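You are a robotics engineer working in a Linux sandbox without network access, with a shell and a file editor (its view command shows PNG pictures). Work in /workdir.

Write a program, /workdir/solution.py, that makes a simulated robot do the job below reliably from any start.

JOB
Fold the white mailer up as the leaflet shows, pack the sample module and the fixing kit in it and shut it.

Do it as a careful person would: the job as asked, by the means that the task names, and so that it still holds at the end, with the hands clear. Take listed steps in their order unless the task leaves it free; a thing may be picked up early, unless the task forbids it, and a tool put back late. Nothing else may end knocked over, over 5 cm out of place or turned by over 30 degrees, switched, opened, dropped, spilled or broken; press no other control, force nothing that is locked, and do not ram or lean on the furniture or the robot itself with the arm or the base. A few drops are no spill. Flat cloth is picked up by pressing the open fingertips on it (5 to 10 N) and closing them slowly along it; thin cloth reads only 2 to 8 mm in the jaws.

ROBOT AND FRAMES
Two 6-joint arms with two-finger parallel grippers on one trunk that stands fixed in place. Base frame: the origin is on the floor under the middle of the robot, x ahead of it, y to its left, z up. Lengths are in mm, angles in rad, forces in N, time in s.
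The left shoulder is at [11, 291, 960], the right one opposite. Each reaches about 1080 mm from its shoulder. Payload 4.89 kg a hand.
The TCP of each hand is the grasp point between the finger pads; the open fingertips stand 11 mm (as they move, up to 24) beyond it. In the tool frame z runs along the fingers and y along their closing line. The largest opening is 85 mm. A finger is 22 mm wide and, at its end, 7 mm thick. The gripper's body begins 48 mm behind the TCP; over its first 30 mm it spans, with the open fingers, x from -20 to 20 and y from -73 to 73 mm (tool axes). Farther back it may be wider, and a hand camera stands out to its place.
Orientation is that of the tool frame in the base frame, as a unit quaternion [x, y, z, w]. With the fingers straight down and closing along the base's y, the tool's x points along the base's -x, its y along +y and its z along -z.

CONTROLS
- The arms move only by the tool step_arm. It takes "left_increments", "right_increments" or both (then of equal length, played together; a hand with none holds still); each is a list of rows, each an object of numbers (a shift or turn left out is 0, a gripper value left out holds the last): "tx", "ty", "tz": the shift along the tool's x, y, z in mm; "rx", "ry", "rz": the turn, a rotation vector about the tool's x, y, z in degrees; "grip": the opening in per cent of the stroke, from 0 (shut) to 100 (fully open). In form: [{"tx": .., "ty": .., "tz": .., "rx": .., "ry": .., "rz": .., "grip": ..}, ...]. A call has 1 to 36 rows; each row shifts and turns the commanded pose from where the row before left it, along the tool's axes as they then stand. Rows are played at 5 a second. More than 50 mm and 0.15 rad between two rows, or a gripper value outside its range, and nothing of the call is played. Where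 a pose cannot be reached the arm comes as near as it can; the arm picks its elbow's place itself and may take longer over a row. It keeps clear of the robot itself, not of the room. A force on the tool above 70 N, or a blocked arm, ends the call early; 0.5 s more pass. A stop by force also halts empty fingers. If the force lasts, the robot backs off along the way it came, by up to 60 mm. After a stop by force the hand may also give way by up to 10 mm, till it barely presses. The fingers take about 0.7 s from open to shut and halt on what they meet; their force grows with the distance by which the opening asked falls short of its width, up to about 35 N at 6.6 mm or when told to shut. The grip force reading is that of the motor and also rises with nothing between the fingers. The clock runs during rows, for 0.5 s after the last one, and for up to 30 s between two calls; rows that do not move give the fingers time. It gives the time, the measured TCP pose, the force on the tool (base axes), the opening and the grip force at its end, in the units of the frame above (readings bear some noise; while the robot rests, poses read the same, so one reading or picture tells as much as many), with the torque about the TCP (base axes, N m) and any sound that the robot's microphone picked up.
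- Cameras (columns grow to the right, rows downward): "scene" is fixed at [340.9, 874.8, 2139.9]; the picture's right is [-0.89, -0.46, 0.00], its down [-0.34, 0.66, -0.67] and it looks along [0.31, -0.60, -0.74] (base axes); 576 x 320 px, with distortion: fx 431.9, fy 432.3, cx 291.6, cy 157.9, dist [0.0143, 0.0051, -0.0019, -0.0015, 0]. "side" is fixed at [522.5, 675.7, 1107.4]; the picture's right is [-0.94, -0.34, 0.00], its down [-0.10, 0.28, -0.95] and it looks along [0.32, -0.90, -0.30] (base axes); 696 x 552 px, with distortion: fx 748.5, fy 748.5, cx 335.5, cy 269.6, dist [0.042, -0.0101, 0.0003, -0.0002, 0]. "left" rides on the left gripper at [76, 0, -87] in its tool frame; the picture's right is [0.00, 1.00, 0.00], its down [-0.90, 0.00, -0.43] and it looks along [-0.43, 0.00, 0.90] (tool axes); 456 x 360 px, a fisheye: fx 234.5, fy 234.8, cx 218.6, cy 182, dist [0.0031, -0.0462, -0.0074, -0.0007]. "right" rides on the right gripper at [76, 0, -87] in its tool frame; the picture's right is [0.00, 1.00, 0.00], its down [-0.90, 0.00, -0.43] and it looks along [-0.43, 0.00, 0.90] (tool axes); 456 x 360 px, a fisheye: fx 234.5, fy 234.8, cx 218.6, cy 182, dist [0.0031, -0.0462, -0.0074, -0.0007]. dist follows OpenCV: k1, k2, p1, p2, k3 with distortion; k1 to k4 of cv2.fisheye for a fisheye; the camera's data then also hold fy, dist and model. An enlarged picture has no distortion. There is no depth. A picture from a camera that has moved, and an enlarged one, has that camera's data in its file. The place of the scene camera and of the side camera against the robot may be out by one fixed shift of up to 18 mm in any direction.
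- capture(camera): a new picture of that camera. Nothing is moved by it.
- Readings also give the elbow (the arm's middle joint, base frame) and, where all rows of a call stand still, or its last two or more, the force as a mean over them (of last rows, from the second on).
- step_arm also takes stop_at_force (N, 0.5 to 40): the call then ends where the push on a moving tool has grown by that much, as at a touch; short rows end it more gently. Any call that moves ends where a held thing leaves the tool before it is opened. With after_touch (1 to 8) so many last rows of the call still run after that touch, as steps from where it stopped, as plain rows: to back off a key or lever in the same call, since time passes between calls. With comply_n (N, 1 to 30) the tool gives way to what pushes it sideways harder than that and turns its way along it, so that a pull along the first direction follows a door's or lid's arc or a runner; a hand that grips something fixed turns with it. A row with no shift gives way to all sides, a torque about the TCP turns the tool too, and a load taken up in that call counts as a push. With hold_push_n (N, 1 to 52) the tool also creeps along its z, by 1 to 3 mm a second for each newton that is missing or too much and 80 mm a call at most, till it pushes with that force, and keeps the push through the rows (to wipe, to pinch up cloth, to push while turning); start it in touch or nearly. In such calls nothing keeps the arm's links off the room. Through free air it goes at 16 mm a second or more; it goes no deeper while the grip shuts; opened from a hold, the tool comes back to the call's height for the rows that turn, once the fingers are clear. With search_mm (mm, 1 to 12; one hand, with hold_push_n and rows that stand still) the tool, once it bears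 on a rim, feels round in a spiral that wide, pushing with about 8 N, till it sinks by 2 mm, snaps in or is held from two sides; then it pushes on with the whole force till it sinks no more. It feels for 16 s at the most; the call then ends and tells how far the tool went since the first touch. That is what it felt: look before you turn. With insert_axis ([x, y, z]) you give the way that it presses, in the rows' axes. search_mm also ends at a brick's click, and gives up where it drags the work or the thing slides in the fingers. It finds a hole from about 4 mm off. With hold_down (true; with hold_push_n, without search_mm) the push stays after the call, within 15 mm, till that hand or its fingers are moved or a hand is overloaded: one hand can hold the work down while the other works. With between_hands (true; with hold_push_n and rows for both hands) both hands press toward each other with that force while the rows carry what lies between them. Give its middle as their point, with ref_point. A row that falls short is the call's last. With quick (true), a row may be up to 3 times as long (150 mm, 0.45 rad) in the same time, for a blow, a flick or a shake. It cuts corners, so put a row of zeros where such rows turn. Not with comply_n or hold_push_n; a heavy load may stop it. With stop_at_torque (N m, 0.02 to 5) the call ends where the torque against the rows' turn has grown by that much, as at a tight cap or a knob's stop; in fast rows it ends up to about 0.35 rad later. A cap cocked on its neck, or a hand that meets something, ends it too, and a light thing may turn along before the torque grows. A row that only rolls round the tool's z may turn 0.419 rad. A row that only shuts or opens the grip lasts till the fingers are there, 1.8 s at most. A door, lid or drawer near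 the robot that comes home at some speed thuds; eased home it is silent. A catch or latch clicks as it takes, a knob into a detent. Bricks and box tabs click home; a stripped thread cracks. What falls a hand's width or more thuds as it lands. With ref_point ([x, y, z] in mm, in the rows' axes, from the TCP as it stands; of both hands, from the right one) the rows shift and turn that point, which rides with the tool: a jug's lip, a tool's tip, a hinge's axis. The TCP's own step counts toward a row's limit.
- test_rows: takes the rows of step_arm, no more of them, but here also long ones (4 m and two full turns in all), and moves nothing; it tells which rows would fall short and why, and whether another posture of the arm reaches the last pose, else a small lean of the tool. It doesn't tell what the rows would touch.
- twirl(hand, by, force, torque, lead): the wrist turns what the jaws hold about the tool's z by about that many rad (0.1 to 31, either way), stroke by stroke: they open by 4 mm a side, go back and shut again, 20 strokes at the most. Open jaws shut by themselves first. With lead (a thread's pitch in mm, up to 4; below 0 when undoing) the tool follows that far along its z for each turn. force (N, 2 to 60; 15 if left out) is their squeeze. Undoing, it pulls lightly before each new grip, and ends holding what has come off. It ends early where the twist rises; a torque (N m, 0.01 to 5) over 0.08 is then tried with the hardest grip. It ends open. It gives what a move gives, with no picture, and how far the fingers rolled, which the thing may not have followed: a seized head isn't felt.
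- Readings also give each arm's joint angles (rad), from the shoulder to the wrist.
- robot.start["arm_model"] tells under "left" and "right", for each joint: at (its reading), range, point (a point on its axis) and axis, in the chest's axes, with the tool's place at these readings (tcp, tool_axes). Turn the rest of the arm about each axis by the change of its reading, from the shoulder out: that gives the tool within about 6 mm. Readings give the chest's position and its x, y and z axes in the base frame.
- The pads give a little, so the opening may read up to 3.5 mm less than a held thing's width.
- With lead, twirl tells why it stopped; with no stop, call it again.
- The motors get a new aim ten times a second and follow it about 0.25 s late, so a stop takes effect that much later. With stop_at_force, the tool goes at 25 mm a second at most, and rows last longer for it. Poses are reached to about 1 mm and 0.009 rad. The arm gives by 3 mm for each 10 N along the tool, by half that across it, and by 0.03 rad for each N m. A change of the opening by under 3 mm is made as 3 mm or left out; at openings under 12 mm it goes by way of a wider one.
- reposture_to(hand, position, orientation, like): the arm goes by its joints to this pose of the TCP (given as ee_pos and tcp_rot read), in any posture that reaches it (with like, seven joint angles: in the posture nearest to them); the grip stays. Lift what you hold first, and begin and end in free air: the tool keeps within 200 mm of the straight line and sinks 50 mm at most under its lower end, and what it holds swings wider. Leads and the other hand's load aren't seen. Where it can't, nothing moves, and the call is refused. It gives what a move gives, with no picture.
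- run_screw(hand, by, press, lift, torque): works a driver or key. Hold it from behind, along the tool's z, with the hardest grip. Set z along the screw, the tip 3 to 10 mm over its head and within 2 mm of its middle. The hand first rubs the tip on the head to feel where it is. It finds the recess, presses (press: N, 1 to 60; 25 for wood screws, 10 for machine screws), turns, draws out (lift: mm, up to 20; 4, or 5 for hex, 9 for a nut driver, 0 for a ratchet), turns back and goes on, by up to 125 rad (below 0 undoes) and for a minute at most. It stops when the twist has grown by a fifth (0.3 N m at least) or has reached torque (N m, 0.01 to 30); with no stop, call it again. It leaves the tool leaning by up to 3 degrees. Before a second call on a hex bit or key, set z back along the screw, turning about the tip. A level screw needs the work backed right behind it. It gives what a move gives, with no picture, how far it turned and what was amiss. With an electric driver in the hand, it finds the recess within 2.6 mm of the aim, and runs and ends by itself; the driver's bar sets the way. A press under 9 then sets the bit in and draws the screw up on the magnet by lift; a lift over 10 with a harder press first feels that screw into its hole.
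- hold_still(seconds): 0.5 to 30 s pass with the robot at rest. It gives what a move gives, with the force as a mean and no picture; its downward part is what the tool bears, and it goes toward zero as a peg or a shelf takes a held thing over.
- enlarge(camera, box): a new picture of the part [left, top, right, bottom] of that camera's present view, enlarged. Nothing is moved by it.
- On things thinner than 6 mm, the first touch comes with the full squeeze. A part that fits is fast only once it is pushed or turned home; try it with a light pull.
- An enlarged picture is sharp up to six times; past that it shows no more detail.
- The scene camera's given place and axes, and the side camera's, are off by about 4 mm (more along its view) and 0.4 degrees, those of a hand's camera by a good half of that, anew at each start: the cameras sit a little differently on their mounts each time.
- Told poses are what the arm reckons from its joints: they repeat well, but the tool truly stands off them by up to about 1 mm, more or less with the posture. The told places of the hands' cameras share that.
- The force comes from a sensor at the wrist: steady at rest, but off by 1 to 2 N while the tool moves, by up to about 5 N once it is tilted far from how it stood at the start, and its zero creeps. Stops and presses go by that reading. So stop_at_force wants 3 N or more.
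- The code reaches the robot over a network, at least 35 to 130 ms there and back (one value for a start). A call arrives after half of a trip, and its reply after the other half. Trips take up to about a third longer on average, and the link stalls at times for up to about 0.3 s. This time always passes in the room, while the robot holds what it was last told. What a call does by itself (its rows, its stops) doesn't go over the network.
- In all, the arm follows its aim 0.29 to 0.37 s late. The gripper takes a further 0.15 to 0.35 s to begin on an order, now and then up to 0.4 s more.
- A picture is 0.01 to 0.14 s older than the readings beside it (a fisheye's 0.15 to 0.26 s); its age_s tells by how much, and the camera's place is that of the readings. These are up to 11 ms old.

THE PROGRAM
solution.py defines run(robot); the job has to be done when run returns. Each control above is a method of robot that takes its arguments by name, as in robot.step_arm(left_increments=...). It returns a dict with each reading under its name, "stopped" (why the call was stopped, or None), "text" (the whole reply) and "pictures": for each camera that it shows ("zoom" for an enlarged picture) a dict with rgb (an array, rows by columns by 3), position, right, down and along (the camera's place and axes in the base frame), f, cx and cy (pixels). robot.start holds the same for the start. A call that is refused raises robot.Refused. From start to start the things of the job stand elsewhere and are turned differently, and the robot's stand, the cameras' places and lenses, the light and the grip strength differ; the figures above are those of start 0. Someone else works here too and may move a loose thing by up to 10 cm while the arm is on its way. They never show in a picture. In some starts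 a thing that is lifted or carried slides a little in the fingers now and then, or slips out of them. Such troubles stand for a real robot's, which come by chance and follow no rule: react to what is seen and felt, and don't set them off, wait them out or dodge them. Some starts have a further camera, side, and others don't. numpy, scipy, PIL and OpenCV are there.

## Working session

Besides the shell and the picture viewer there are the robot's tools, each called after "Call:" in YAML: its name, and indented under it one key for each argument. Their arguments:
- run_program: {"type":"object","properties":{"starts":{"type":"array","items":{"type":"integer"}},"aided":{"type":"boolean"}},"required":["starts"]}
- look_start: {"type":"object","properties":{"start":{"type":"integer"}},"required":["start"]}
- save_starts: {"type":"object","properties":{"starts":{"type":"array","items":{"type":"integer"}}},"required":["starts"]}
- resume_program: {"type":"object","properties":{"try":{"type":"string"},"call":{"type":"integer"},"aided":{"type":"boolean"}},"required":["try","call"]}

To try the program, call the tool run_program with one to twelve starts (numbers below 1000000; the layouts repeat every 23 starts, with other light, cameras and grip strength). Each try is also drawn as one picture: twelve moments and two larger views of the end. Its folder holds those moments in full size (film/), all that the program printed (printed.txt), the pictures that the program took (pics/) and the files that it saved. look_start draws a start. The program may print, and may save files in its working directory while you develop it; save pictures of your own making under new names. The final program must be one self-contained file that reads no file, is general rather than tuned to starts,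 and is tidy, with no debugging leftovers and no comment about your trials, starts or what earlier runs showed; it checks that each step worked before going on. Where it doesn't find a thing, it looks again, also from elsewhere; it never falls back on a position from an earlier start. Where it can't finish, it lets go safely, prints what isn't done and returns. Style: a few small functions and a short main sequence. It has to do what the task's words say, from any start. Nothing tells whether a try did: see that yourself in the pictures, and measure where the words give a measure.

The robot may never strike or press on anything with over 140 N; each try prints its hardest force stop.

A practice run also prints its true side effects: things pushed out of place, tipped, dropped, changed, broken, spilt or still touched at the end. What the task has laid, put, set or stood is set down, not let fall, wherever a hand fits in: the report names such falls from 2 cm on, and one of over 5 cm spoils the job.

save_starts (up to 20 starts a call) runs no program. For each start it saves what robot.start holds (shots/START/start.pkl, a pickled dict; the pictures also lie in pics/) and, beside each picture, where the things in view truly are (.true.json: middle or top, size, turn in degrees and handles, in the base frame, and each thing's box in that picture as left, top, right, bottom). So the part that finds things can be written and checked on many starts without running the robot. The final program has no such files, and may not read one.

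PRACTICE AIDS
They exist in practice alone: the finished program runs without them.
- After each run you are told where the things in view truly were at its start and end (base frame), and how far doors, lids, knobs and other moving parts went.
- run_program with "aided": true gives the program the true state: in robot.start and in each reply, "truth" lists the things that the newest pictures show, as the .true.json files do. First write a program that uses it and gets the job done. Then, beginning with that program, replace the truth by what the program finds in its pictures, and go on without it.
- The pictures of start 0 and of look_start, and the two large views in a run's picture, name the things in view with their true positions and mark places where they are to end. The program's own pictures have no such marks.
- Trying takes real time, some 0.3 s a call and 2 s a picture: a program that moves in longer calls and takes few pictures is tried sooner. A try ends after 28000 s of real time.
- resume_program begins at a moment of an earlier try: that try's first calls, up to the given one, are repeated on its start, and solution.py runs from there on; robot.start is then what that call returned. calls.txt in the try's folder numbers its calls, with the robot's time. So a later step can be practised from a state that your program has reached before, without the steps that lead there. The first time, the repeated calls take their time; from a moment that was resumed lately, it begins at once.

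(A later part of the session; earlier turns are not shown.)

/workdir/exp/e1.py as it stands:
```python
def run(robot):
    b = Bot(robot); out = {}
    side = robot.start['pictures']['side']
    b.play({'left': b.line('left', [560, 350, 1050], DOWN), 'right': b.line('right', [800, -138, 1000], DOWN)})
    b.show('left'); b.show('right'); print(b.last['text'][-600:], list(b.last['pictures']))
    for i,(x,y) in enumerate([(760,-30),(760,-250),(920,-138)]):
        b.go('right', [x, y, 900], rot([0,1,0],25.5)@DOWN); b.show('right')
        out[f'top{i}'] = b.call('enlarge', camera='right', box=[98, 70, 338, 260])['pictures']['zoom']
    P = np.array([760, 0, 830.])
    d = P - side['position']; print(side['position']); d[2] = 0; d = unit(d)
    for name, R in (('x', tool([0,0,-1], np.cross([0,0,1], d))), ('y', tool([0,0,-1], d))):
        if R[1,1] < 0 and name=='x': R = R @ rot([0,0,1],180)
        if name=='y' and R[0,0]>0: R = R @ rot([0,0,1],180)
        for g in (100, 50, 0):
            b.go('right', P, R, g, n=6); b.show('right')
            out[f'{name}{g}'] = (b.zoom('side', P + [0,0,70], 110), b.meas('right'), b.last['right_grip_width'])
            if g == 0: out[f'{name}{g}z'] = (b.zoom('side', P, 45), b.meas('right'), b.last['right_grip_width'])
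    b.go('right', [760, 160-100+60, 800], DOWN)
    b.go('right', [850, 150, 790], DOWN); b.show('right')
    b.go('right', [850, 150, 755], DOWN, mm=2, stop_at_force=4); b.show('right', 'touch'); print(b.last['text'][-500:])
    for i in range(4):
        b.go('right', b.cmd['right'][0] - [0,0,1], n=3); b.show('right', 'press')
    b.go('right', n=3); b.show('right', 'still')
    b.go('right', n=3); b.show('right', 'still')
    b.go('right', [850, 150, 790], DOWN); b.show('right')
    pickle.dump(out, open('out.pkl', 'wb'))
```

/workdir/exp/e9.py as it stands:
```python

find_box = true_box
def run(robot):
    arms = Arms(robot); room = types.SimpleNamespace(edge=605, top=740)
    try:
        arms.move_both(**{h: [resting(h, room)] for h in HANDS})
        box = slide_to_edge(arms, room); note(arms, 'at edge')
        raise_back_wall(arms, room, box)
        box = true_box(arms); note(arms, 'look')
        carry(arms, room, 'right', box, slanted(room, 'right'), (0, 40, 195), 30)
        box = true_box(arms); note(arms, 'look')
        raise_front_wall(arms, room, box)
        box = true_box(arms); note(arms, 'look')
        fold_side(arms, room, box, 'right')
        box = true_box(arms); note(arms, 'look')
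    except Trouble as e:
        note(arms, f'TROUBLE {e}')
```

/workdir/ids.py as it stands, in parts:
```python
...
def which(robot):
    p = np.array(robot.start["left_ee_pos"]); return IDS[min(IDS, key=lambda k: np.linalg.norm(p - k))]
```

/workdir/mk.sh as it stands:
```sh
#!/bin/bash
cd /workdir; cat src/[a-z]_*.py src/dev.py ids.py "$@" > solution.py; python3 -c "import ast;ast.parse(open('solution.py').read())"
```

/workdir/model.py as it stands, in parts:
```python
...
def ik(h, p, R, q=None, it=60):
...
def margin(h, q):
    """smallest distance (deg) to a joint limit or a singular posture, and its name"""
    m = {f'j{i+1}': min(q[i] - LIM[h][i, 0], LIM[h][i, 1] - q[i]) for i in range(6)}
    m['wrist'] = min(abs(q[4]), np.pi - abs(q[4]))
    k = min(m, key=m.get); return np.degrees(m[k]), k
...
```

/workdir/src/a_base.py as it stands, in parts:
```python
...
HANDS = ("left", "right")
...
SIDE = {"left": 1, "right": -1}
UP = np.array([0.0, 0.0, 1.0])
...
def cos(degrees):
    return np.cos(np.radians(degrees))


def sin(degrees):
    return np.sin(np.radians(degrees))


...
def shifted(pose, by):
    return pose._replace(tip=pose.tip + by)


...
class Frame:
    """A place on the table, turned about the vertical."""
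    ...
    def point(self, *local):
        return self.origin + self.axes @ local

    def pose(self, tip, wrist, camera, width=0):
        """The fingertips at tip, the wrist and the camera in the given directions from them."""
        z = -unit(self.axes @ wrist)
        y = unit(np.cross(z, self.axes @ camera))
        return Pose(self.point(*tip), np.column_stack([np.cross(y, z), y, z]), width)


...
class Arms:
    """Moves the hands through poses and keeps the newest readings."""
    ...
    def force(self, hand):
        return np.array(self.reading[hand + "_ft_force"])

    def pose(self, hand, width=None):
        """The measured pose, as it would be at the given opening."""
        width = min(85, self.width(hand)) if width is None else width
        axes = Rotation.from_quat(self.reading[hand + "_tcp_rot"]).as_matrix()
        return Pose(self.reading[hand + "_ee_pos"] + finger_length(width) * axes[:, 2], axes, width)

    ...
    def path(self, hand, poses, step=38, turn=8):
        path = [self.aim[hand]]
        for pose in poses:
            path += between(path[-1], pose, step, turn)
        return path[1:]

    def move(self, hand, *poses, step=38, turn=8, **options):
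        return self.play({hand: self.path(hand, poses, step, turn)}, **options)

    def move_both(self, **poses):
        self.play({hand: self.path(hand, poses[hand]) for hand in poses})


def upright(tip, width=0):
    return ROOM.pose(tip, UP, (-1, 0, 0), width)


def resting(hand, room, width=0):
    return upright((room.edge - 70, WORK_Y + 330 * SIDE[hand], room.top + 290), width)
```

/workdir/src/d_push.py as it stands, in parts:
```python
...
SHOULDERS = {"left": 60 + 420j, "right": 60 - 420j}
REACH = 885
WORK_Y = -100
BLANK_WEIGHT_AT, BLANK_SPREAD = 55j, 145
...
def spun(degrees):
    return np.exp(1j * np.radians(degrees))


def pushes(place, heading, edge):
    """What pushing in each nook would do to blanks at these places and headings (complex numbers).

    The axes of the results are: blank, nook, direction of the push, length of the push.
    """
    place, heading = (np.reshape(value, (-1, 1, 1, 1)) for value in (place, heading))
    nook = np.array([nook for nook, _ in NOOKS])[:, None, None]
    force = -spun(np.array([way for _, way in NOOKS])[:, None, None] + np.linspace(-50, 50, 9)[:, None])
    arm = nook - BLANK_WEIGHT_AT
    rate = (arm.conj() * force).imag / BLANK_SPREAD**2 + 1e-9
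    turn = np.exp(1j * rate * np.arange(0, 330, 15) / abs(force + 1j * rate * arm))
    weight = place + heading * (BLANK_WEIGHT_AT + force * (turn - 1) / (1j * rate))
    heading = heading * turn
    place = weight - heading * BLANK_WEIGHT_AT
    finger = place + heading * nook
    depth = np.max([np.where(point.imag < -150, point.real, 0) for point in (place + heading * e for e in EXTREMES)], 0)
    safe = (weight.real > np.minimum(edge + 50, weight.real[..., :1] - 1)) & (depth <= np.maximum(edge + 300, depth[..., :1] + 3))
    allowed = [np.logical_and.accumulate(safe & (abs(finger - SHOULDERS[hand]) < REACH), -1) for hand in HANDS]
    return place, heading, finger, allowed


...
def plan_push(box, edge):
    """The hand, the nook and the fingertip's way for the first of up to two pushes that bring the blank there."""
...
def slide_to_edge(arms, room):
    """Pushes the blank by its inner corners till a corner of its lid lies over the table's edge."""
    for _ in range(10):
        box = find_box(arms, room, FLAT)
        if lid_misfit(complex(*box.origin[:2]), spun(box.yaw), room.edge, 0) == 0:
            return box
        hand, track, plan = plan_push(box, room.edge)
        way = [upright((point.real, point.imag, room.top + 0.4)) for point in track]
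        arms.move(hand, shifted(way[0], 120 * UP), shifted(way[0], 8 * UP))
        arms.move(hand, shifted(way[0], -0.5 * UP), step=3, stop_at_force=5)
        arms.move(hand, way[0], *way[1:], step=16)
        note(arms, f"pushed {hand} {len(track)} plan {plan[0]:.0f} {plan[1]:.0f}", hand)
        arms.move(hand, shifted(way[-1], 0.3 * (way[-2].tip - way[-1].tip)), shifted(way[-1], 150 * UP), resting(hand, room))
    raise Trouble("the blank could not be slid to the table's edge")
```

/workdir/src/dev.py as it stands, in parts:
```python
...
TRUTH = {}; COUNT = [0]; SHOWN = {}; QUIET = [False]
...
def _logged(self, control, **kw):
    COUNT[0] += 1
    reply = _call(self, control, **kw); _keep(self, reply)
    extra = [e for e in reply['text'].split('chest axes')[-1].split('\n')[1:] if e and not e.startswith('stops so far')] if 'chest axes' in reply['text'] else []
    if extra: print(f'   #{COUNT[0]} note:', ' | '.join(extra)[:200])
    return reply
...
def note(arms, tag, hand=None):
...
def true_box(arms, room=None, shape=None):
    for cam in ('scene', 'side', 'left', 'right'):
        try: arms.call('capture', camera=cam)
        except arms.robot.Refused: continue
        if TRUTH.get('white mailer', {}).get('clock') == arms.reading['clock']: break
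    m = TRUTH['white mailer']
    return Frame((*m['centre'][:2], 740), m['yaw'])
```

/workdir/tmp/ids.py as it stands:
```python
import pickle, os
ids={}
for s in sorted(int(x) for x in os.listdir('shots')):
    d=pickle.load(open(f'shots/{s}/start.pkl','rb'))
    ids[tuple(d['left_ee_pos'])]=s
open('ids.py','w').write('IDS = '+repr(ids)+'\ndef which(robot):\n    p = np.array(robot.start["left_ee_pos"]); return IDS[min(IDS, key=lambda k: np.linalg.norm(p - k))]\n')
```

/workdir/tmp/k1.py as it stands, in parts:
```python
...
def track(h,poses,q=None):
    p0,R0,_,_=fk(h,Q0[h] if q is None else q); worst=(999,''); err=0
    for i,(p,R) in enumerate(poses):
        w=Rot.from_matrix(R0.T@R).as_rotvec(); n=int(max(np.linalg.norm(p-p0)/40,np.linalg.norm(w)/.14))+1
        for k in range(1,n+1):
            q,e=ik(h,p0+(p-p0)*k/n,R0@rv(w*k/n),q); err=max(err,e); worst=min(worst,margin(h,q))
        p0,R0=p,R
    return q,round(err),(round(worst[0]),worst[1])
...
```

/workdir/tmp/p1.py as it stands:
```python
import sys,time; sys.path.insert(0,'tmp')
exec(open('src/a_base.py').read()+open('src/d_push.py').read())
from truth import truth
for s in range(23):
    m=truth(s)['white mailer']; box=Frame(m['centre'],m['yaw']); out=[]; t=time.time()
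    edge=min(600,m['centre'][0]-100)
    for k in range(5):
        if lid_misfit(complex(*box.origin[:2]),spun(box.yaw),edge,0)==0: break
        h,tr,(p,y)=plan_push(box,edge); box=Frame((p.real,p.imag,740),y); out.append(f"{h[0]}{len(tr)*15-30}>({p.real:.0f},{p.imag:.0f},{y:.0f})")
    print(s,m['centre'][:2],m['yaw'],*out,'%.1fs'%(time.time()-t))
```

View /workdir/runs/014_start24/film.png

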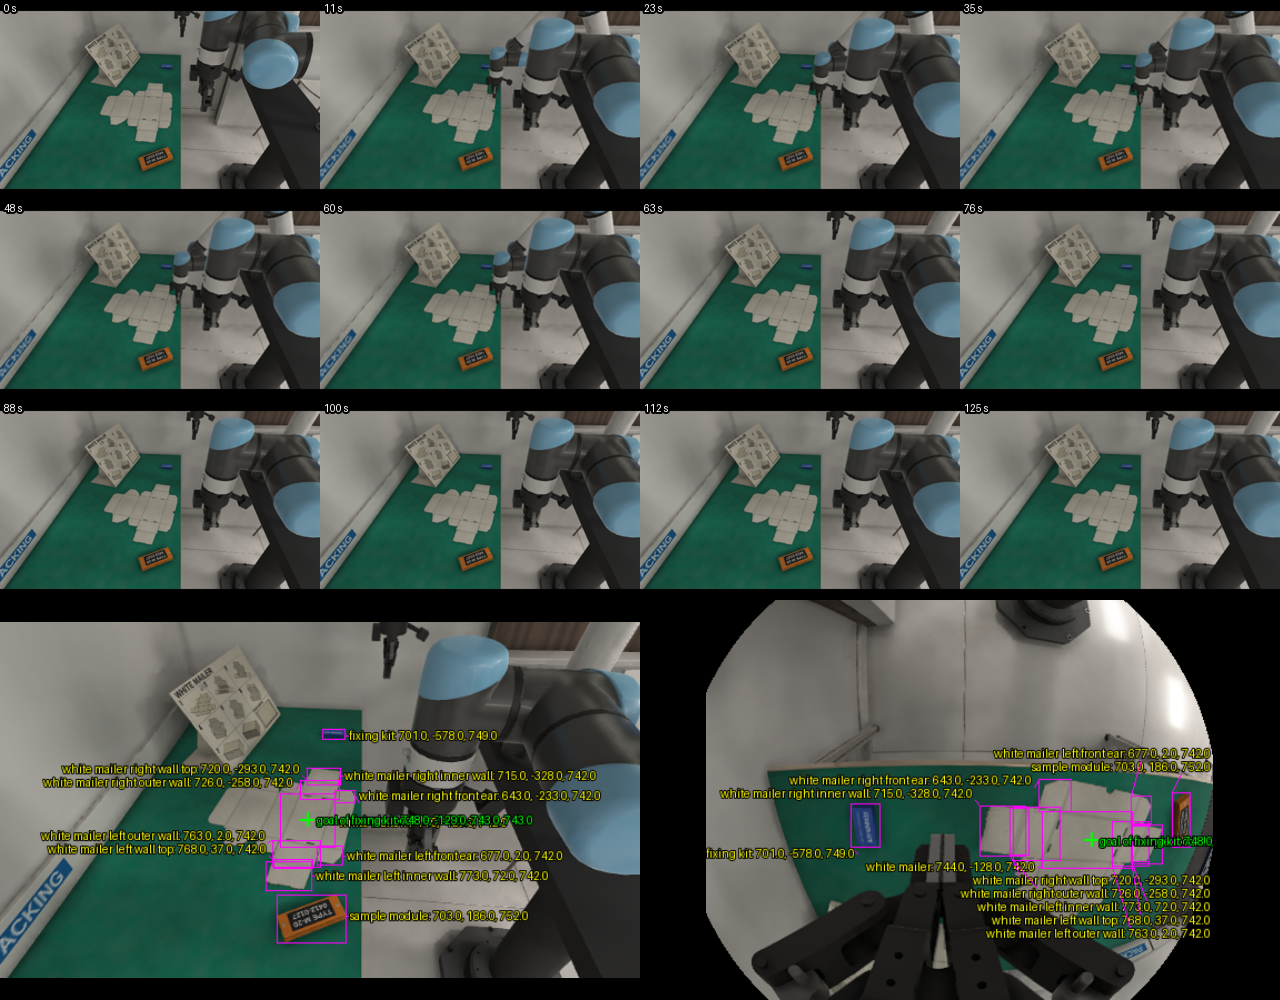

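```bash
cd /workdir && head -12 runs/014_start24/calls.txt | cut -c1-250; cat runs/006_start24/printed.txt runs/008_start24/printed.txt | cut -c1-200 | head -30
```

```text
1 1.9 s step_arm
2 2.0 s capture
3 5.6 s step_arm
4 6.9 s step_arm
5 10.8 s step_arm
6 14.1 s step_arm
7 14.2 s capture
8 17.6 s step_arm
9 19.0 s step_arm
10 23.1 s step_arm
11 26.4 s step_arm
12 26.5 s capture
#2  l e=[ 0.3  0.2 10.7] F=[-4.  -0.2 21.2] w=85.5  box=[764.0, -138.0, 741.0],-90.0,0
   stopped: stopped in row 10 (right hand): the force on the tool changed by as much as was asked; the
#4 table r e=[0. 0. 0.] F=[1.3 0.2 0.8] w=0.0  box=[764.0, -138.0, 741.0],-90.0,0
z0 -2.300000000000068
#5 r=66 r e=[-0.1 -0.4  0. ] F=[-1.   0.7  3.3] w=0.0  box=[764.0, -138.0, 741.0],-90.0,0
#6 r=63 r e=[-0.8 -0.5  0. ] F=[-4.1 -0.2  3.3] w=0.0  box=[764.0, -138.0, 741.0],-90.0,0
#7 r=61 r e=[-0.6 -0.3 -0.1] F=[-2.9 -0.4  1.2] w=0.0  box=[766.0, -138.0, 741.0],-90.0,0
#8 r=59 r e=[-0.8 -0.4  0. ] F=[-3.9 -0.4  2.1] w=0.0  box=[768.0, -138.0, 741.0],-90.0,0
#10 th=3 r e=[-0.7 -0.6 -1.3] F=[-2.6 -0.3 -0.3] w=0.0 F=1 box=[768.0, -138.0, 742.0],-89.0,0
#11 th=6 r e=[-0.1 -0.5 -1.4] F=[-1.3 -0.6 -0.5] w=0.0 F=3 box=[769.0, -138.0, 742.0],-89.0,0
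#12 th=10 r e=[ 0.5 -0.6 -0.7] F=[ 0.3  0.  -0.1] w=0.0  box=[769.0, -138.0, 741.0],-89.0,0
#13 th=20 r e=[ 0.6 -0.3 -0.4] F=[-0.6 -0.2  0.8] w=0.0  box=[769.0, -138.0, 741.0],-89.0,0
real 34.936315298080444 9269.406111478806
   stopped: stopped in row 10 (right hand): the force on the tool changed by as much as was asked; the
#4 table [L e=[ 1.2  0.9 17.3] F=[-1.3 -0.7  3.6]] r e=[0. 0. 0.] F=[-1.9 -1.2  4.4] w=0.0  box=[764.0, -138.0, 741.0],-90.0,0
#5 r=63 [L e=[ 1.3  1.  17.2] F=[-0.1 -1.   4.2]] r e=[-1.1  0.2  0. ] F=[-4.2 -0.6  4.2] w=0.0  box=[764.0, -138.0, 742.0],-90.0,0
#6 r=60 [L e=[ 1.5  1.2 17.2] F=[ 0.6 -1.1  4.4]] r e=[-1.4  0.8  0. ] F=[-6.   0.5  4.3] w=0.0  box=[766.0, -138.0, 742.0],-91.0,0
#7 r=57 [L e=[ 1.4  1.3 17.3] F=[ 0.8 -0.6  5. ]] r e=[-1.3  0.4  0.1] F=[-6.2 -0.6  4.6] w=0.0  box=[769.0, -138.0, 742.0],-91.0,0
#8 r=54 [L e=[ 1.1  1.4 17.2] F=[-0.6  0.1  5.1]] r e=[-0.6  0.7  0. ] F=[-5.6  0.   4.4] w=0.0  box=[773.0, -139.0, 741.0],-91.0,0
#9 r=51 [L e=[ 1.3  1.4 17.2] F=[ 0.3 -0.3  4.8]] r e=[-0.8  0.4  0. ] F=[-6.2  0.   4.1] w=0.0  box=[776.0, -139.0, 741.0],-91.0,0
#10 r=48 [L e=[ 1.2  1.3 17.2] F=[ 0.6 -0.1  5. ]] r e=[-1.6  0.7 -0.1] F=[-7.  -0.3  5. ] w=0.0  box=[778.0, -139.0, 741.0],-91.0,0
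#11 r=45 [L e=[ 1.3  1.4 17.2] F=[0.4 0.  5.3]] r e=[-1.1  0.3 -0.2] F=[-6.8  0.2  5.8] w=0.0  box=[781.0, -139.0, 741.0],-91.0,0
#12 r=42 [L e=[ 1.1  1.3 17.2] F=[0.4 0.  4.8]] r e=[-0.9  0.2  0. ] F=[-6.9 -0.7  5. ] w=0.0  box=[784.0, -140.0, 741.0],-91.0,0
#13 th=4 [L e=[ 1.4  1.2 17.2] F=[ 0.5 -0.4  4.9]] r e=[-0.4  0.1 -1.9] F=[-2.6  0.1 -0.6] w=0.0  box=[785.0, -140.0, 741.0],-91.0,0
#14 th=10 [L e=[ 1.5  1.2 17.4] F=[ 0.8 -0.5  5.8]] r e=[-0.5 -0.2 -1.6] F=[-3.   0.4 -0.6] w=0.0 F=3 box=[785.0, -140.0, 742.0],-91.0,1
#15 th=20 [L e=[ 1.8  1.1 18.1] F=[ 2.2 -0.8  6.7]] r e=[-1.1 -0.3 -1.9] F=[-5.5  0.3 -1.2] w=0.0 F=6 B=2 box=[786.0, -140.0, 743.0],-91.0,2
```

```bash
cd /workdir && python3 - <<'E'
import re
s=open('src/d_push.py').read()
s=s.replace("""    allowed = [np.logical_and.accumulate(safe & (abs""","""    safe &= finger.real > edge + 25
    allowed = [np.logical_and.accumulate(safe & (abs""")
old=s[s.index("        way = [upright((point.real"):s.index("        note(arms, f\"pushed")]
s=s.replace(old,'''        start = upright((track[0].real, track[0].imag, room.top))
        arms.move(hand, shifted(start, 120 * UP), shifted(start, 8 * UP))
        arms.move(hand, shifted(start, -8 * UP), step=2, stop_at_force=4)
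        note(arms, f"touch {arms.aim[hand].tip[2]:.1f}", hand)
        way = [upright((point.real, point.imag, arms.aim[hand].tip[2])) for point in track]
        arms.move(hand, *way[1:], step=20, hold_push_n=4)
''')
s=s.replace('''f"pushed {hand} {len(track)}''','''f"pushed z={arms.aim[hand].tip[2]:.1f} {hand} {len(track)}''')
s=s.replace("range(10)","range(6)")
open('src/d_push.py','w').write(s)
E
python3 tmp/p1.py | cut -c1-150; ./mk.sh exp/e9.py
```

```text
0 [773.0, -132.0] -105.0 r315>(725,131,-150) l195>(711,-2,-176) r135>(680,-46,158) 0.3s
1 [764.0, -138.0] -90.0 l210>(707,-262,-51) r195>(691,-184,-14) r195>(680,-80,18) 0.3s
2 [756.0, -184.0] -145.0 r60>(761,-149,-157) r255>(684,-102,159) 0.1s
3 [811.0, -299.0] -44.0 r135>(796,-363,-17) r315>(700,-174,25) 0.1s
4 [751.0, -179.0] -104.0 r180>(704,-98,-139) l45>(720,-112,-147) r270>(680,-141,162) 0.4s
5 [748.0, -117.0] -119.0 r300>(669,74,-163) l180>(665,-23,167) 0.2s
6 [805.0, -339.0] 144.0 r225>(704,-135,148) 0.1s
7 [782.0, -325.0] -90.0 r315>(731,-132,-149) r270>(678,-143,161) 0.3s
8 [734.0, -214.0] -124.0 r150>(740,-116,-152) r255>(677,-103,162) 0.3s
9 [734.0, -257.0] -104.0 r195>(707,-133,-140) r60>(714,-81,-149) r255>(676,-109,163) 0.4s
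10 [789.0, -267.0] -159.0 r45>(788,-235,-166) r255>(703,-135,155) 0.1s
11 [763.0, -333.0] -98.0 r300>(735,-144,-154) r240>(676,-131,163) 0.3s
12 [757.0, -203.0] -129.0 r150>(746,-125,-158) r225>(677,-84,163) 0.2s
13 [779.0, -307.0] -9.0 r255>(689,-160,25) 0.0s
14 [703.0, -163.0] -90.0 r165>(651,-257,-59) r240>(638,-161,-14) r165>(671,-94,17) 0.3s
15 [694.0, -191.0] -94.0 r180>(656,-63,-125) l105>(702,-77,-145) r270>(664,-108,165) 0.4s
16 [786.0, -188.0] -141.0 r225>(788,-81,175) r135>(713,-73,153) 0.2s
17 [769.0, -137.0] -152.0 r45>(767,-115,-161) r240>(696,-67,158) 0.1s
18 [761.0, -199.0] -79.0 r165>(719,-285,-47) r225>(691,-199,-4) r135>(677,-127,18) 0.3s
19 [795.0, -124.0] -105.0 r180>(798,30,-132) r225>(757,182,-165) l255>(683,26,161) l15>(682,19,158) r15>(682,26,161) 0.3s
20 [760.0, -234.0] -111.0 r225>(737,-107,-154) r240>(678,-93,162) 0.3s
21 [786.0, -284.0] -101.0 r300>(748,-119,-159) r225>(680,-78,162) 0.2s
22 [852.0, -341.0] 39.0 r210>(783,-277,0) r225>(687,-158,30) 0.1s
```

Call:
run_program:
  starts: [24]
  aided: true

```text
start 24: the program ran to its end; ended at 45 s after 20 calls; force stops 1, the hardest at 70 N; side effects: none; picture: runs/015_start24/film.png
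truly, at the start (base frame, mm): white mailer middle [764.0, -138.0, 741.0], turned -90.0 degrees; sample module middle [703.0, 186.0, 752.0], turned 27.0 degrees; white mailer inside top [768.0, -138.0, 743.0], turned -90.0 degrees; fixing kit middle [701.0, -578.0, 749.0], turned -1.0 degrees; white mailer right inner wall middle [763.0, -340.0, 741.0], turned to 0.0 degrees (shut 90.0, open 0.0); white mailer left front ear middle [679.0, -19.0, 741.0], turned to -0.0 degrees (shut 90.0, open 0.0); white mailer right wall top middle [763.0, -305.0, 741.0], turned to 0.0 degrees (shut 90.0, open 0.0); white mailer right front ear middle [678.0, -257.0, 741.0], turned to -0.0 degrees (shut 90.0, open 0.0); white mailer left inner wall middle [765.0, 64.0, 741.0], turned to 0.0 degrees (shut 90.0, open 0.0); white mailer left wall top middle [765.0, 29.0, 741.0], turned to 0.0 degrees (shut 90.0, open 0.0); white mailer right outer wall middle [763.0, -269.0, 741.0], turned to -0.0 degrees (shut 90.0, open 0.0); white mailer left outer wall middle [764.0, -7.0, 741.0], turned to -0.0 degrees (shut 90.0, open 0.0)
truly, at the end (base frame, mm): white mailer middle [709.0, -99.0, 742.0], turned -143.0 degrees; sample module middle [703.0, 186.0, 752.0], turned 27.0 degrees; white mailer inside top [712.0, -103.0, 743.0], turned -143.0 degrees; fixing kit middle [701.0, -578.0, 749.0], turned -1.0 degrees; white mailer left front ear middle [753.0, 40.0, 742.0], turned to 0.2 degrees (shut 90.0, open 0.0); white mailer left wall top middle [843.0, 1.0, 742.0], turned to -0.1 degrees (shut 90.0, open 0.0); white mailer left outer wall middle [814.0, -21.0, 742.0], turned to 0.0 degrees (shut 90.0, open 0.0); white mailer left inner wall middle [871.0, 22.0, 742.0],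 turned to 0.2 degrees (shut 90.0, open 0.0); white mailer left back ear middle [855.0, -96.0, 742.0], turned to 0.1 degrees (shut 90.0, open 0.0); white mailer front wall middle [658.0, -30.0, 742.0], turned to 0.1 degrees (shut 90.0, open 0.0); white mailer back wall middle [761.0, -169.0, 742.0], turned to -0.0 degrees (shut 90.0, open 0.0); white mailer left lid wing middle [901.0, -170.0, 742.0], turned to 0.1 degrees (shut 90.0, open 0.0); white mailer right front ear middle [563.0, -103.0, 742.0], turned to 0.0 degrees (shut 90.0, open 0.0); white mailer lid middle [812.0, -236.0, 742.0], turned to 0.0 degrees (shut 90.0, open 0.0); white mailer right outer wall middle [605.0, -178.0, 742.0], turned to -0.0 degrees (shut 90.0, open 0.0); white mailer right back ear middle [665.0, -239.0, 742.0], turned to 0.1 degrees (shut 90.0, open 0.0)
truly, parts that move: white mailer right inner wall turns from 90 (shut) to 0 (open) degrees: 0 at the start, 0 to 0 on the way, 0 at the end; white mailer left front ear turns from 90 (shut) to 0 (open) degrees: -0 at the start, -0 to 0.2 on the way, 0.2 at the end; white mailer right wall top turns from 90 (shut) to 0 (open) degrees: 0 at the start, 0 to 0.1 on the way, 0.1 at the end; white mailer right front ear turns from 90 (shut) to 0 (open) degrees: -0 at the start, -0 to -0 on the way, 0 at the end; white mailer left inner wall turns from 90 (shut) to 0 (open) degrees: 0 at the start, 0 to 0.3 on the way, 0.2 at the end; white mailer left wall top turns from 90 (shut) to 0 (open) degrees: 0 at the start, -0.3 to 0.1 on the way, -0.1 at the end; white mailer right outer wall turns from 90 (shut) to 0 (open) degrees: -0 at the start, -0 to -0 on the way, -0 at the end; white mailer left outer wall turns from 90 (shut) to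 0 (open) degrees: -0 at the start, -0 to -0 on the way, 0 at the end
   #4 note: stopped in row 8 (right hand): the force on the tool changed by as much as was asked; the commanded pose now lies on the row's line, as far along as the tool got
#4 touch 739.3 F=0,0,1 w=0.0 (764,-138,741;-90,0) 
#5 pushed z=739.4 right 16 plan 686-76j -131 F=4,-1,4 w=0.0 (681,-73,742;-130,0) 
   #9 note: stopped in row 7 (left hand): the force on the tool changed by as much as was asked; the commanded pose now lies on the row's line, as far along as the tool got
#9 touch 739.4 F=0,0,1 w=0.0 
#10 pushed z=742.4 left 11 plan 731-114j -154 F=-2,2,4 w=0.0 (688,-79,742;-133,0) 
   #14 note: stopped in row 6 (left hand): the force on the tool changed by as much as was asked; the commanded pose now lies on the row's line, as far along as the tool got
#14 touch 739.6 F=0,0,1 w=0.0 
#15 pushed z=742.2 left 10 plan 732-116j -154 F=-2,2,4 w=0.0 (692,-83,742;-134,0) 
   #19 note: stopped in row 7 (left hand): the force on the tool changed by as much as was asked; the commanded pose now lies on the row's line, as far along as the tool got
#19 touch 739.3 F=0,0,1 w=0.0 
   #20 note: stopped in row 6 (left hand): the force on the tool passed its limit at 70 N (the readings are from after the stop); the commanded pose is now the measured one
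#20 TROUBLE stopped in row 6 (left hand): the force on the tool passed its limit at 70 N (the readings are from after the stop); the commanded pose is now the measured one  (709,-99,742;-143,0)
```

```bash
cd /workdir && cat > tmp/p2.py <<'E'
import sys; sys.path.insert(0,'.')
import model as M
exec(open('src/a_base.py').read()+open('src/d_push.py').read())
np.set_printoptions(precision=0,suppress=True,linewidth=200)
for c in ((764,-138,-90),(681,-73,-130),(692,-83,-134)):
    box=Frame((*c[:2],740),c[2]); h,tr,pl=plan_push(box,605)
    loc=(tr-complex(*c[:2]))/spun(c[2]); print(h,np.round(loc[:3]),np.round(tr[[0,1,-1]]))
    q=None
    for p in tr[::3]:
        q,e=M.ik(h,np.array([p.real,p.imag,764]),upright((0,0,0)).axes,q); print('  ',np.degrees(q),round(e))
E
python3 tmp/p2.py; ls runs/015_start24/film
```

```text
right [166.+77.j 155.+66.j 156.+51.j] [841.-304.j 830.-293.j 633.-236.j]
   [ -1.  54.  67. 121.  90.  -1.] 0
   [ -1.  49.  77. 126.  90.  -1.] 0
   [ -0.  45.  86. 131.  90.  -0.] 0
   [  1.  41.  94. 135.  90.   1.] 0
   [  2.  37. 101. 138.  90.   2.] 0
   [  5.  34. 107. 141.  90.   5.] 0
left [-166.-77.j -155.-66.j -159.-52.j] [729.+104.j 730. +88.j 842. +14.j]
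   [ 15.  48.  79. 127.  90.  15.] 0
   [ 16.  52.  70. 123.  90.  16.] 0
   [ 17.  58.  58. 117.  90.  17.] 0
   [ 18.  65.  44. 109.  90.  18.] 0
left [-166.-77.j -155.-66.j -161.-52.j] [752.+90.j 752.+74.j 820.+42.j]
   [ 15.  51.  73. 124.  90.  15.] 0
   [ 17.  56.  64. 120.  90.  17.] 0
   [ 17.  62.  50. 113.  90.  17.] 0
00_0s.png
01_2s.png
02_8s.png
03_15s.png
04_15s.png
05_20s.png
06_27s.png
07_27s.png
08_34s.png
09_38s.png
10_43s.png
11_45s.png
```

View /workdir/runs/015_start24/film.png

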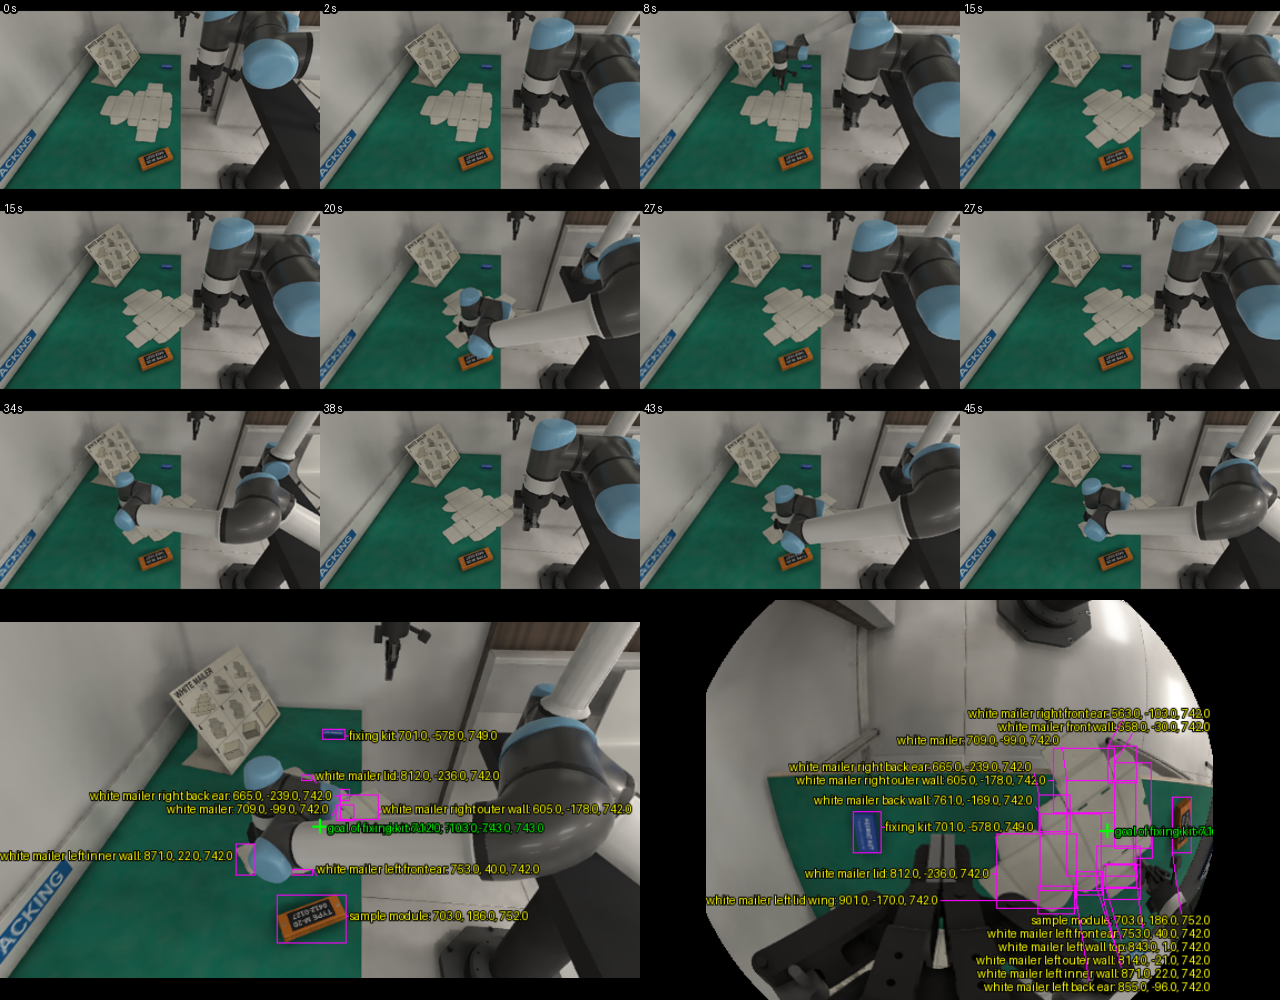

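```bash
cd /workdir && python3 - <<'E'
s=open('src/d_push.py').read()
s=s.replace("arms.aim[hand].tip[2])) for point in track]","arms.aim[hand].tip[2] + HOVER[0])) for point in track]")
s=s.replace("step=20, hold_push_n=4)","step=8, stop_at_force=12)").replace("REACH = 885","REACH = 885\nHOVER = [0]").replace("range(6)","range(4)")
s=s.replace('z={arms.aim[hand].tip[2]:.1f} {hand}','z={arms.pose(hand).tip[2]:.1f} {hand}')
open('src/d_push.py','w').write(s)
s=open('src/dev.py').read()
s=s.replace("not e.startswith('stops so far')","not e.startswith('stops so far') and 'as was asked' not in e")
open('src/dev.py','w').write(s)
s=open('exp/e9.py').read()
s=s.replace("    try:","    HOVER[0] = {24: .9, 47: .4, 70: 0}[which(robot)]\n    try:")
open('exp/e9.py','w').write(s)
E
./mk.sh exp/e9.py
```

```text
(no output)
```

Call:
run_program:
  starts: [24,47,70]
  aided: true

```text
start 24: the program ran to its end; ended at 70 s after 21 calls; force stops 0; side effects: none; picture: runs/016_start24/film.png
truly, at the start (base frame, mm): white mailer middle [764.0, -138.0, 741.0], turned -90.0 degrees; sample module middle [703.0, 186.0, 752.0], turned 27.0 degrees; white mailer inside top [768.0, -138.0, 743.0], turned -90.0 degrees; fixing kit middle [701.0, -578.0, 749.0], turned -1.0 degrees; white mailer right inner wall middle [763.0, -340.0, 741.0], turned to 0.0 degrees (shut 90.0, open 0.0); white mailer left front ear middle [679.0, -19.0, 741.0], turned to -0.0 degrees (shut 90.0, open 0.0); white mailer right wall top middle [763.0, -305.0, 741.0], turned to 0.0 degrees (shut 90.0, open 0.0); white mailer right front ear middle [678.0, -257.0, 741.0], turned to -0.0 degrees (shut 90.0, open 0.0); white mailer left inner wall middle [765.0, 64.0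, 741.0], turned to 0.0 degrees (shut 90.0, open 0.0); white mailer left wall top middle [765.0, 29.0, 741.0], turned to 0.0 degrees (shut 90.0, open 0.0); white mailer right outer wall middle [763.0, -269.0, 741.0], turned to -0.0 degrees (shut 90.0, open 0.0); white mailer left outer wall middle [764.0, -7.0, 741.0], turned to -0.0 degrees (shut 90.0, open 0.0)
truly, at the end (base frame, mm): white mailer middle [740.0, -125.0, 742.0], turned -101.0 degrees; sample module middle [703.0, 186.0, 752.0], turned 27.0 degrees; white mailer inside top [744.0, -126.0, 743.0], turned -101.0 degrees; fixing kit middle [701.0, -578.0, 749.0], turned -1.0 degrees; white mailer right inner wall middle [702.0, -324.0, 742.0], turned to 0.0 degrees (shut 90.0, open 0.0); white mailer right wall top middle [708.0, -289.0, 742.0], turned to 0.6 degrees (shut 90.0, open 0.0); white mailer right front ear middle [634.0, -226.0, 741.0], turned to -0.0 degrees (shut 90.0, open 0.0); white mailer right outer wall middle [715.0, -254.0, 742.0], turned to -0.0 degrees (shut 90.0, open 0.0); white mailer left front ear middle [679.0, 7.0, 742.0], turned to 0.0 degrees (shut 90.0, open 0.0); white mailer left inner wall middle [778.0, 73.0, 742.0], turned to -0.0 degrees (shut 90.0, open 0.0); white mailer left wall top middle [771.0, 38.0, 742.0], turned to -0.0 degrees (shut 90.0, open 0.0); white mailer right back ear middle [801.0, -258.0, 742.0], turned to 0.0 degrees (shut 90.0, open 0.0); white mailer left outer wall middle [764.0, 3.0, 742.0], turned to 0.0 degrees (shut 90.0, open 0.0)
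truly, parts that move: white mailer right inner wall turns from 90 (shut) to 0 (open) degrees: 0 at the start, 0 to 0 on the way, 0 at the end; white mailer left front ear turns from 90 (shut) to 0 (open) degrees: -0 at the start, -0 to -0 on the way, 0 at the end; white mailer right wall top turns from 90 (shut) to 0 (open) degrees: 0 at the start, 0 to 0.6 on the way, 0.6 at the end; white mailer right front ear turns from 90 (shut) to 0 (open) degrees: -0 at the start, -0.1 to -0 on the way, -0 at the end; white mailer left inner wall turns from 90 (shut) to 0 (open) degrees: 0 at the start, 0 to 0 on the way, -0 at the end; white mailer left wall top turns from 90 (shut) to 0 (open) degrees: 0 at the start, 0 to 0 on the way, -0 at the end; white mailer right outer wall turns from 90 (shut) to 0 (open) degrees: -0 at the start, -0 to -0 on the way, -0 at the end; white mailer left outer wall turns from 90 (shut) to 0 (open) degrees: -0 at the start, -0 to -0 on the way, 0 at the end
#4 touch 739.2 F=1,0,1 w=0.0 (764,-138,741;-90,0) 
#5 pushed z=742.1 right 16 plan 686-76j -131 F=3,-2,5 w=0.0 (745,-129,742;-98,0) 
#9 touch 739.2 F=0,0,1 w=0.0 
#10 pushed z=742.1 right 13 plan 686-76j -131 F=3,-2,7 w=0.0 (744,-129,742;-98,0) 
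#14 touch 739.2 F=-1,0,1 w=0.0 
#15 pushed z=742.0 right 13 plan 685-76j -131 F=3,-1,6 w=0.0 (741,-127,742;-100,0) 
#19 touch 739.1 F=0,0,1 w=0.0 
#20 pushed z=742.0 right 12 plan 688-78j -130 F=3,-2,6 w=0.0 (740,-125,742;-101,0) 
#21 TROUBLE the blank could not be slid to the table's edge

start 47: the program ran to its end; ended at 74 s after 21 calls; force stops 0; side effects: none; picture: runs/016_start47/film.png
truly, at the start (base frame, mm): white mailer middle [764.0, -138.0, 741.0], turned -90.0 degrees; sample module middle [703.0, 187.0, 752.0], turned 27.0 degrees; white mailer inside top [768.0, -138.0, 743.0], turned -90.0 degrees; fixing kit middle [701.0, -578.0, 749.0], turned -1.0 degrees; white mailer left front ear middle [679.0, -19.0, 741.0], turned to -0.0 degrees (shut 90.0, open 0.0); white mailer right front ear middle [678.0, -256.0, 741.0], turned to -0.0 degrees (shut 90.0, open 0.0); white mailer left inner wall middle [765.0, 64.0, 741.0], turned to 0.0 degrees (shut 90.0, open 0.0); white mailer left wall top middle [765.0, 29.0, 741.0], turned to 0.0 degrees (shut 90.0, open 0.0); white mailer right inner wall middle [763.0, -340.0, 741.0], turned to 0.0 degrees (shut 90.0, open 0.0); white mailer left outer wall middle [764.0, -7.0, 741.0], turned to -0.0 degrees (shut 90.0, open 0.0); white mailer right wall top middle [763.0, -305.0, 741.0], turned to 0.0 degrees (shut 90.0, open 0.0); white mailer front wall middle [678.0, -137.0, 741.0], turned to 0.0 degrees (shut 90.0, open 0.0); white mailer right outer wall middle [763.0, -269.0, 741.0], turned to -0.0 degrees (shut 90.0, open 0.0)
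truly, at the end (base frame, mm): white mailer middle [675.0, -180.0, 742.0], turned -78.0 degrees; sample module middle [703.0, 187.0, 752.0], turned 27.0 degrees; white mailer inside top [679.0, -179.0, 743.0], turned -78.0 degrees; fixing kit middle [701.0, -578.0, 749.0], turned -1.0 degrees; white mailer right front ear middle [615.0, -313.0, 742.0], turned to 0.0 degrees (shut 90.0, open 0.0); white mailer right inner wall middle [715.0, -378.0, 742.0], turned to 0.0 degrees (shut 90.0, open 0.0); white mailer right wall top middle [708.0, -343.0, 742.0], turned to 0.4 degrees (shut 90.0, open 0.0); white mailer right outer wall middle [701.0, -308.0, 742.0], turned to 0.0 degrees (shut 90.0, open 0.0); white mailer left inner wall middle [634.0, 18.0, 742.0], turned to 0.0 degrees (shut 90.0, open 0.0); white mailer front wall middle [590.0, -197.0, 742.0], turned to 0.0 degrees (shut 90.0, open 0.0); white mailer left wall top middle [641.0, -16.0, 742.0], turned to 0.2 degrees (shut 90.0, open 0.0); white mailer right back ear middle [782.0, -279.0, 742.0], turned to 0.0 degrees (shut 90.0, open 0.0); white mailer left outer wall middle [649.0, -51.0, 742.0], turned to 0.0 degrees (shut 90.0, open 0.0); white mailer left front ear middle [568.0, -80.0, 742.0], turned to 0.0 degrees (shut 90.0, open 0.0)
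truly, parts that move: white mailer left front ear turns from 90 (shut) to 0 (open) degrees: -0 at the start, -0 to -0 on the way, 0 at the end; white mailer right front ear turns from 90 (shut) to 0 (open) degrees: -0 at the start, -0.1 to -0 on the way, 0 at the end; white mailer left inner wall turns from 90 (shut) to 0 (open) degrees: 0 at the start, 0 to 0 on the way, 0 at the end; white mailer left wall top turns from 90 (shut) to 0 (open) degrees: 0 at the start, 0 to 0.2 on the way, 0.2 at the end; white mailer right inner wall turns from 90 (shut) to 0 (open) degrees: 0 at the start, 0 to 0 on the way, 0 at the end; white mailer left outer wall turns from 90 (shut) to 0 (open) degrees: -0 at the start, -0 to -0 on the way, 0 at the end; white mailer right wall top turns from 90 (shut) to 0 (open) degrees: 0 at the start, 0 to 0.4 on the way, 0.4 at the end; white mailer front wall turns from 90 (shut) to 0 (open) degrees: 0 at the start, 0 to 0 on the way, 0 at the end
#4 touch 740.2 F=0,0,1 w=0.0 (764,-138,741;-90,0) 
#5 pushed z=742.8 right 16 plan 686-76j -131 F=2,-2,5 w=0.0 (745,-129,742;-98,0) 
#9 touch 740.2 F=-1,1,1 w=0.0 
#10 pushed z=742.8 right 13 plan 686-76j -131 F=3,-2,7 w=0.0 (736,-123,742;-102,0) 
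#14 touch 740.0 F=1,0,1 w=0.0 
#15 pushed z=742.8 left 17 plan 652-242j -60 F=3,2,5 w=0.0 (683,-169,742;-82,0) 
#19 touch 740.3 F=-1,1,1 w=0.0 
#20 pushed z=742.9 right 11 plan 655-266j -59 F=2,3,5 w=0.0 (675,-180,741;-78,0) 
#21 TROUBLE the blank could not be slid to the table's edge  (675,-180,742;-78,0)

start 70: the program ran to its end; ended at 73 s after 21 calls; force stops 0; side effects: none; picture: runs/016_start70/film.png
truly, at the start (base frame, mm): white mailer middle [764.0, -138.0, 741.0], turned -90.0 degrees; sample module middle [703.0, 186.0, 752.0], turned 27.0 degrees; white mailer inside top [768.0, -138.0, 743.0], turned -90.0 degrees; fixing kit middle [701.0, -578.0, 749.0], turned -1.0 degrees; white mailer left front ear middle [679.0, -19.0, 741.0], turned to -0.0 degrees (shut 90.0, open 0.0); white mailer right inner wall middle [763.0, -340.0, 741.0], turned to 0.0 degrees (shut 90.0, open 0.0); white mailer right wall top middle [763.0, -305.0, 741.0], turned to 0.0 degrees (shut 90.0, open 0.0); white mailer right front ear middle [678.0, -257.0, 741.0], turned to -0.0 degrees (shut 90.0, open 0.0); white mailer left inner wall middle [765.0, 64.0, 741.0], turned to 0.0 degrees (shut 90.0, open 0.0); white mailer left wall top middle [765.0, 29.0, 741.0], turned to 0.0 degrees (shut 90.0, open 0.0); white mailer left outer wall middle [764.0, -7.0, 741.0], turned to -0.0 degrees (shut 90.0, open 0.0); white mailer right outer wall middle [763.0, -269.0, 741.0], turned to -0.0 degrees (shut 90.0, open 0.0); white mailer front wall middle [678.0, -138.0, 741.0], turned to 0.0 degrees (shut 90.0, open 0.0); white mailer right back ear middle [848.0, -257.0, 741.0], turned to 0.0 degrees (shut 90.0, open 0.0)
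truly, at the end (base frame, mm): white mailer middle [691.0, -42.0, 742.0], turned -134.0 degrees; sample module middle [703.0, 186.0, 752.0], turned 27.0 degrees; white mailer inside top [694.0, -44.0, 743.0], turned -134.0 degrees; fixing kit middle [701.0, -578.0, 749.0], turned -1.0 degrees; white mailer left front ear middle [712.0, 103.0, 742.0], turned to 0.1 degrees (shut 90.0, open 0.0); white mailer front wall middle [629.0, 18.0, 742.0], turned to 0.0 degrees (shut 90.0, open 0.0); white mailer right inner wall middle [551.0, -188.0, 742.0], turned to 0.0 degrees (shut 90.0, open 0.0); white mailer right wall top middle [575.0, -162.0, 742.0], turned to 0.2 degrees (shut 90.0, open 0.0); white mailer right lid wing middle [738.0, -241.0, 742.0], turned to 0.0 degrees (shut 90.0, open 0.0); white mailer right back ear middle [670.0, -186.0, 742.0], turned to 0.0 degrees (shut 90.0, open 0.0); white mailer right front ear middle [547.0, -69.0, 742.0], turned to 0.0 degrees (shut 90.0, open 0.0); white mailer right outer wall middle [600.0, -136.0, 742.0], turned to 0.0 degrees (shut 90.0, open 0.0); white mailer left outer wall middle [781.0, 53.0, 742.0], turned to 0.0 degrees (shut 90.0, open 0.0); white mailer left wall top middle [806.0, 79.0, 742.0], turned to -0.4 degrees (shut 90.0, open 0.0); white mailer left inner wall middle [831.0, 104.0, 742.0], turned to 0.3 degrees (shut 90.0, open 0.0)
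truly, parts that move: white mailer left front ear turns from 90 (shut) to 0 (open) degrees: -0 at the start, -0 to 0.1 on the way, 0.1 at the end; white mailer right inner wall turns from 90 (shut) to 0 (open) degrees: 0 at the start, 0 to 0 on the way, 0 at the end; white mailer right wall top turns from 90 (shut) to 0 (open) degrees: 0 at the start, 0 to 0.2 on the way, 0.2 at the end; white mailer right front ear turns from 90 (shut) to 0 (open) degrees: -0 at the start, -0 to -0 on the way, 0 at the end; white mailer left inner wall turns from 90 (shut) to 0 (open) degrees: 0 at the start, 0 to 0.3 on the way, 0.3 at the end; white mailer left wall top turns from 90 (shut) to 0 (open) degrees: 0 at the start, -0.4 to 0 on the way, -0.4 at the end; white mailer left outer wall turns from 90 (shut) to 0 (open) degrees: -0 at the start, -0 to -0 on the way, 0 at the end; white mailer right outer wall turns from 90 (shut) to 0 (open) degrees: -0 at the start, -0 to -0 on the way, 0 at the end
#4 touch 739.6 F=0,0,1 w=0.0 (764,-138,741;-90,0) 
#5 pushed z=742.5 right 16 plan 686-76j -131 F=2,-2,6 w=0.0 (709,-96,742;-118,0) 
#9 touch 739.5 F=0,0,1 w=0.0 
#10 pushed z=742.5 right 18 plan 631+52j -153 F=4,-3,8 w=0.0 (707,-94,741;-119,0) 
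#14 touch 739.5 F=0,0,1 w=0.0 (707,-94,742;-119,0) 
#15 pushed z=742.6 right 18 plan 632+55j -154 F=2,-1,5 w=0.0 (688,-37,741;-133,0) 
#19 touch 739.7 F=0,0,1 w=0.0 (688,-37,742;-133,0) 
#20 pushed z=742.1 left 10 plan 732-74j -154 F=2,-1,5 w=0.0 (691,-42,742;-134,0) 
#21 TROUBLE the blank could not be slid to the table's edge
```

```bash
cd /workdir && cat > exp/e10.py <<'E'

def run(robot):
    arms = Arms(robot); room = types.SimpleNamespace(edge=605, top=740)
    arms.move_both(**{h: [resting(h, room)] for h in HANDS})
    trials = [(0, 0, .3), (45, 0, .3), (0, 5, .3), (0, -5, .3), (45, 5, .3), (45, -5, .3), (0, 0, -1.5), (45, 0, -1.5), (20, 0, .3), (20, 0, -1.5)]
    for k, (roll, lean, dz) in enumerate(trials):
        hand = HANDS[k % 2]; s = -SIDE[hand]
        box = true_box(arms)
        P = lambda u, z: box.pose((s * u, -82, z), (s * sin(lean), 0, cos(lean)), (s * sin(roll), -cos(roll), 0))
        arms.move(hand, P(165, 60), P(165, 6))
        arms.move(hand, P(165, -8), step=2, stop_at_force=4)
        z = arms.aim[hand].tip[2] - 740; out = []
        for u in (150, 135, 120, 105):
            hit = arms.move(hand, P(u, z + dz), step=5, stop_at_force=15)
            m = TRUTH['white mailer']; now = Frame((*m['centre'][:2], 740), m['yaw'])
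            f = box.axes.T @ arms.force(hand); loc = now.axes.T @ (arms.pose(hand).tip - now.origin)
            out.append('u=%d z=%.1f F=%d,%d%s' % (s * loc[0], loc[2] - z, s * f[0], f[2], '!' * hit))
        print(hand[0], roll, lean, dz, ' | '.join(out))
        arms.move(hand, P(110, 60), P(260, 150))
E
./mk.sh exp/e10.py
```

```text
(no output)
```

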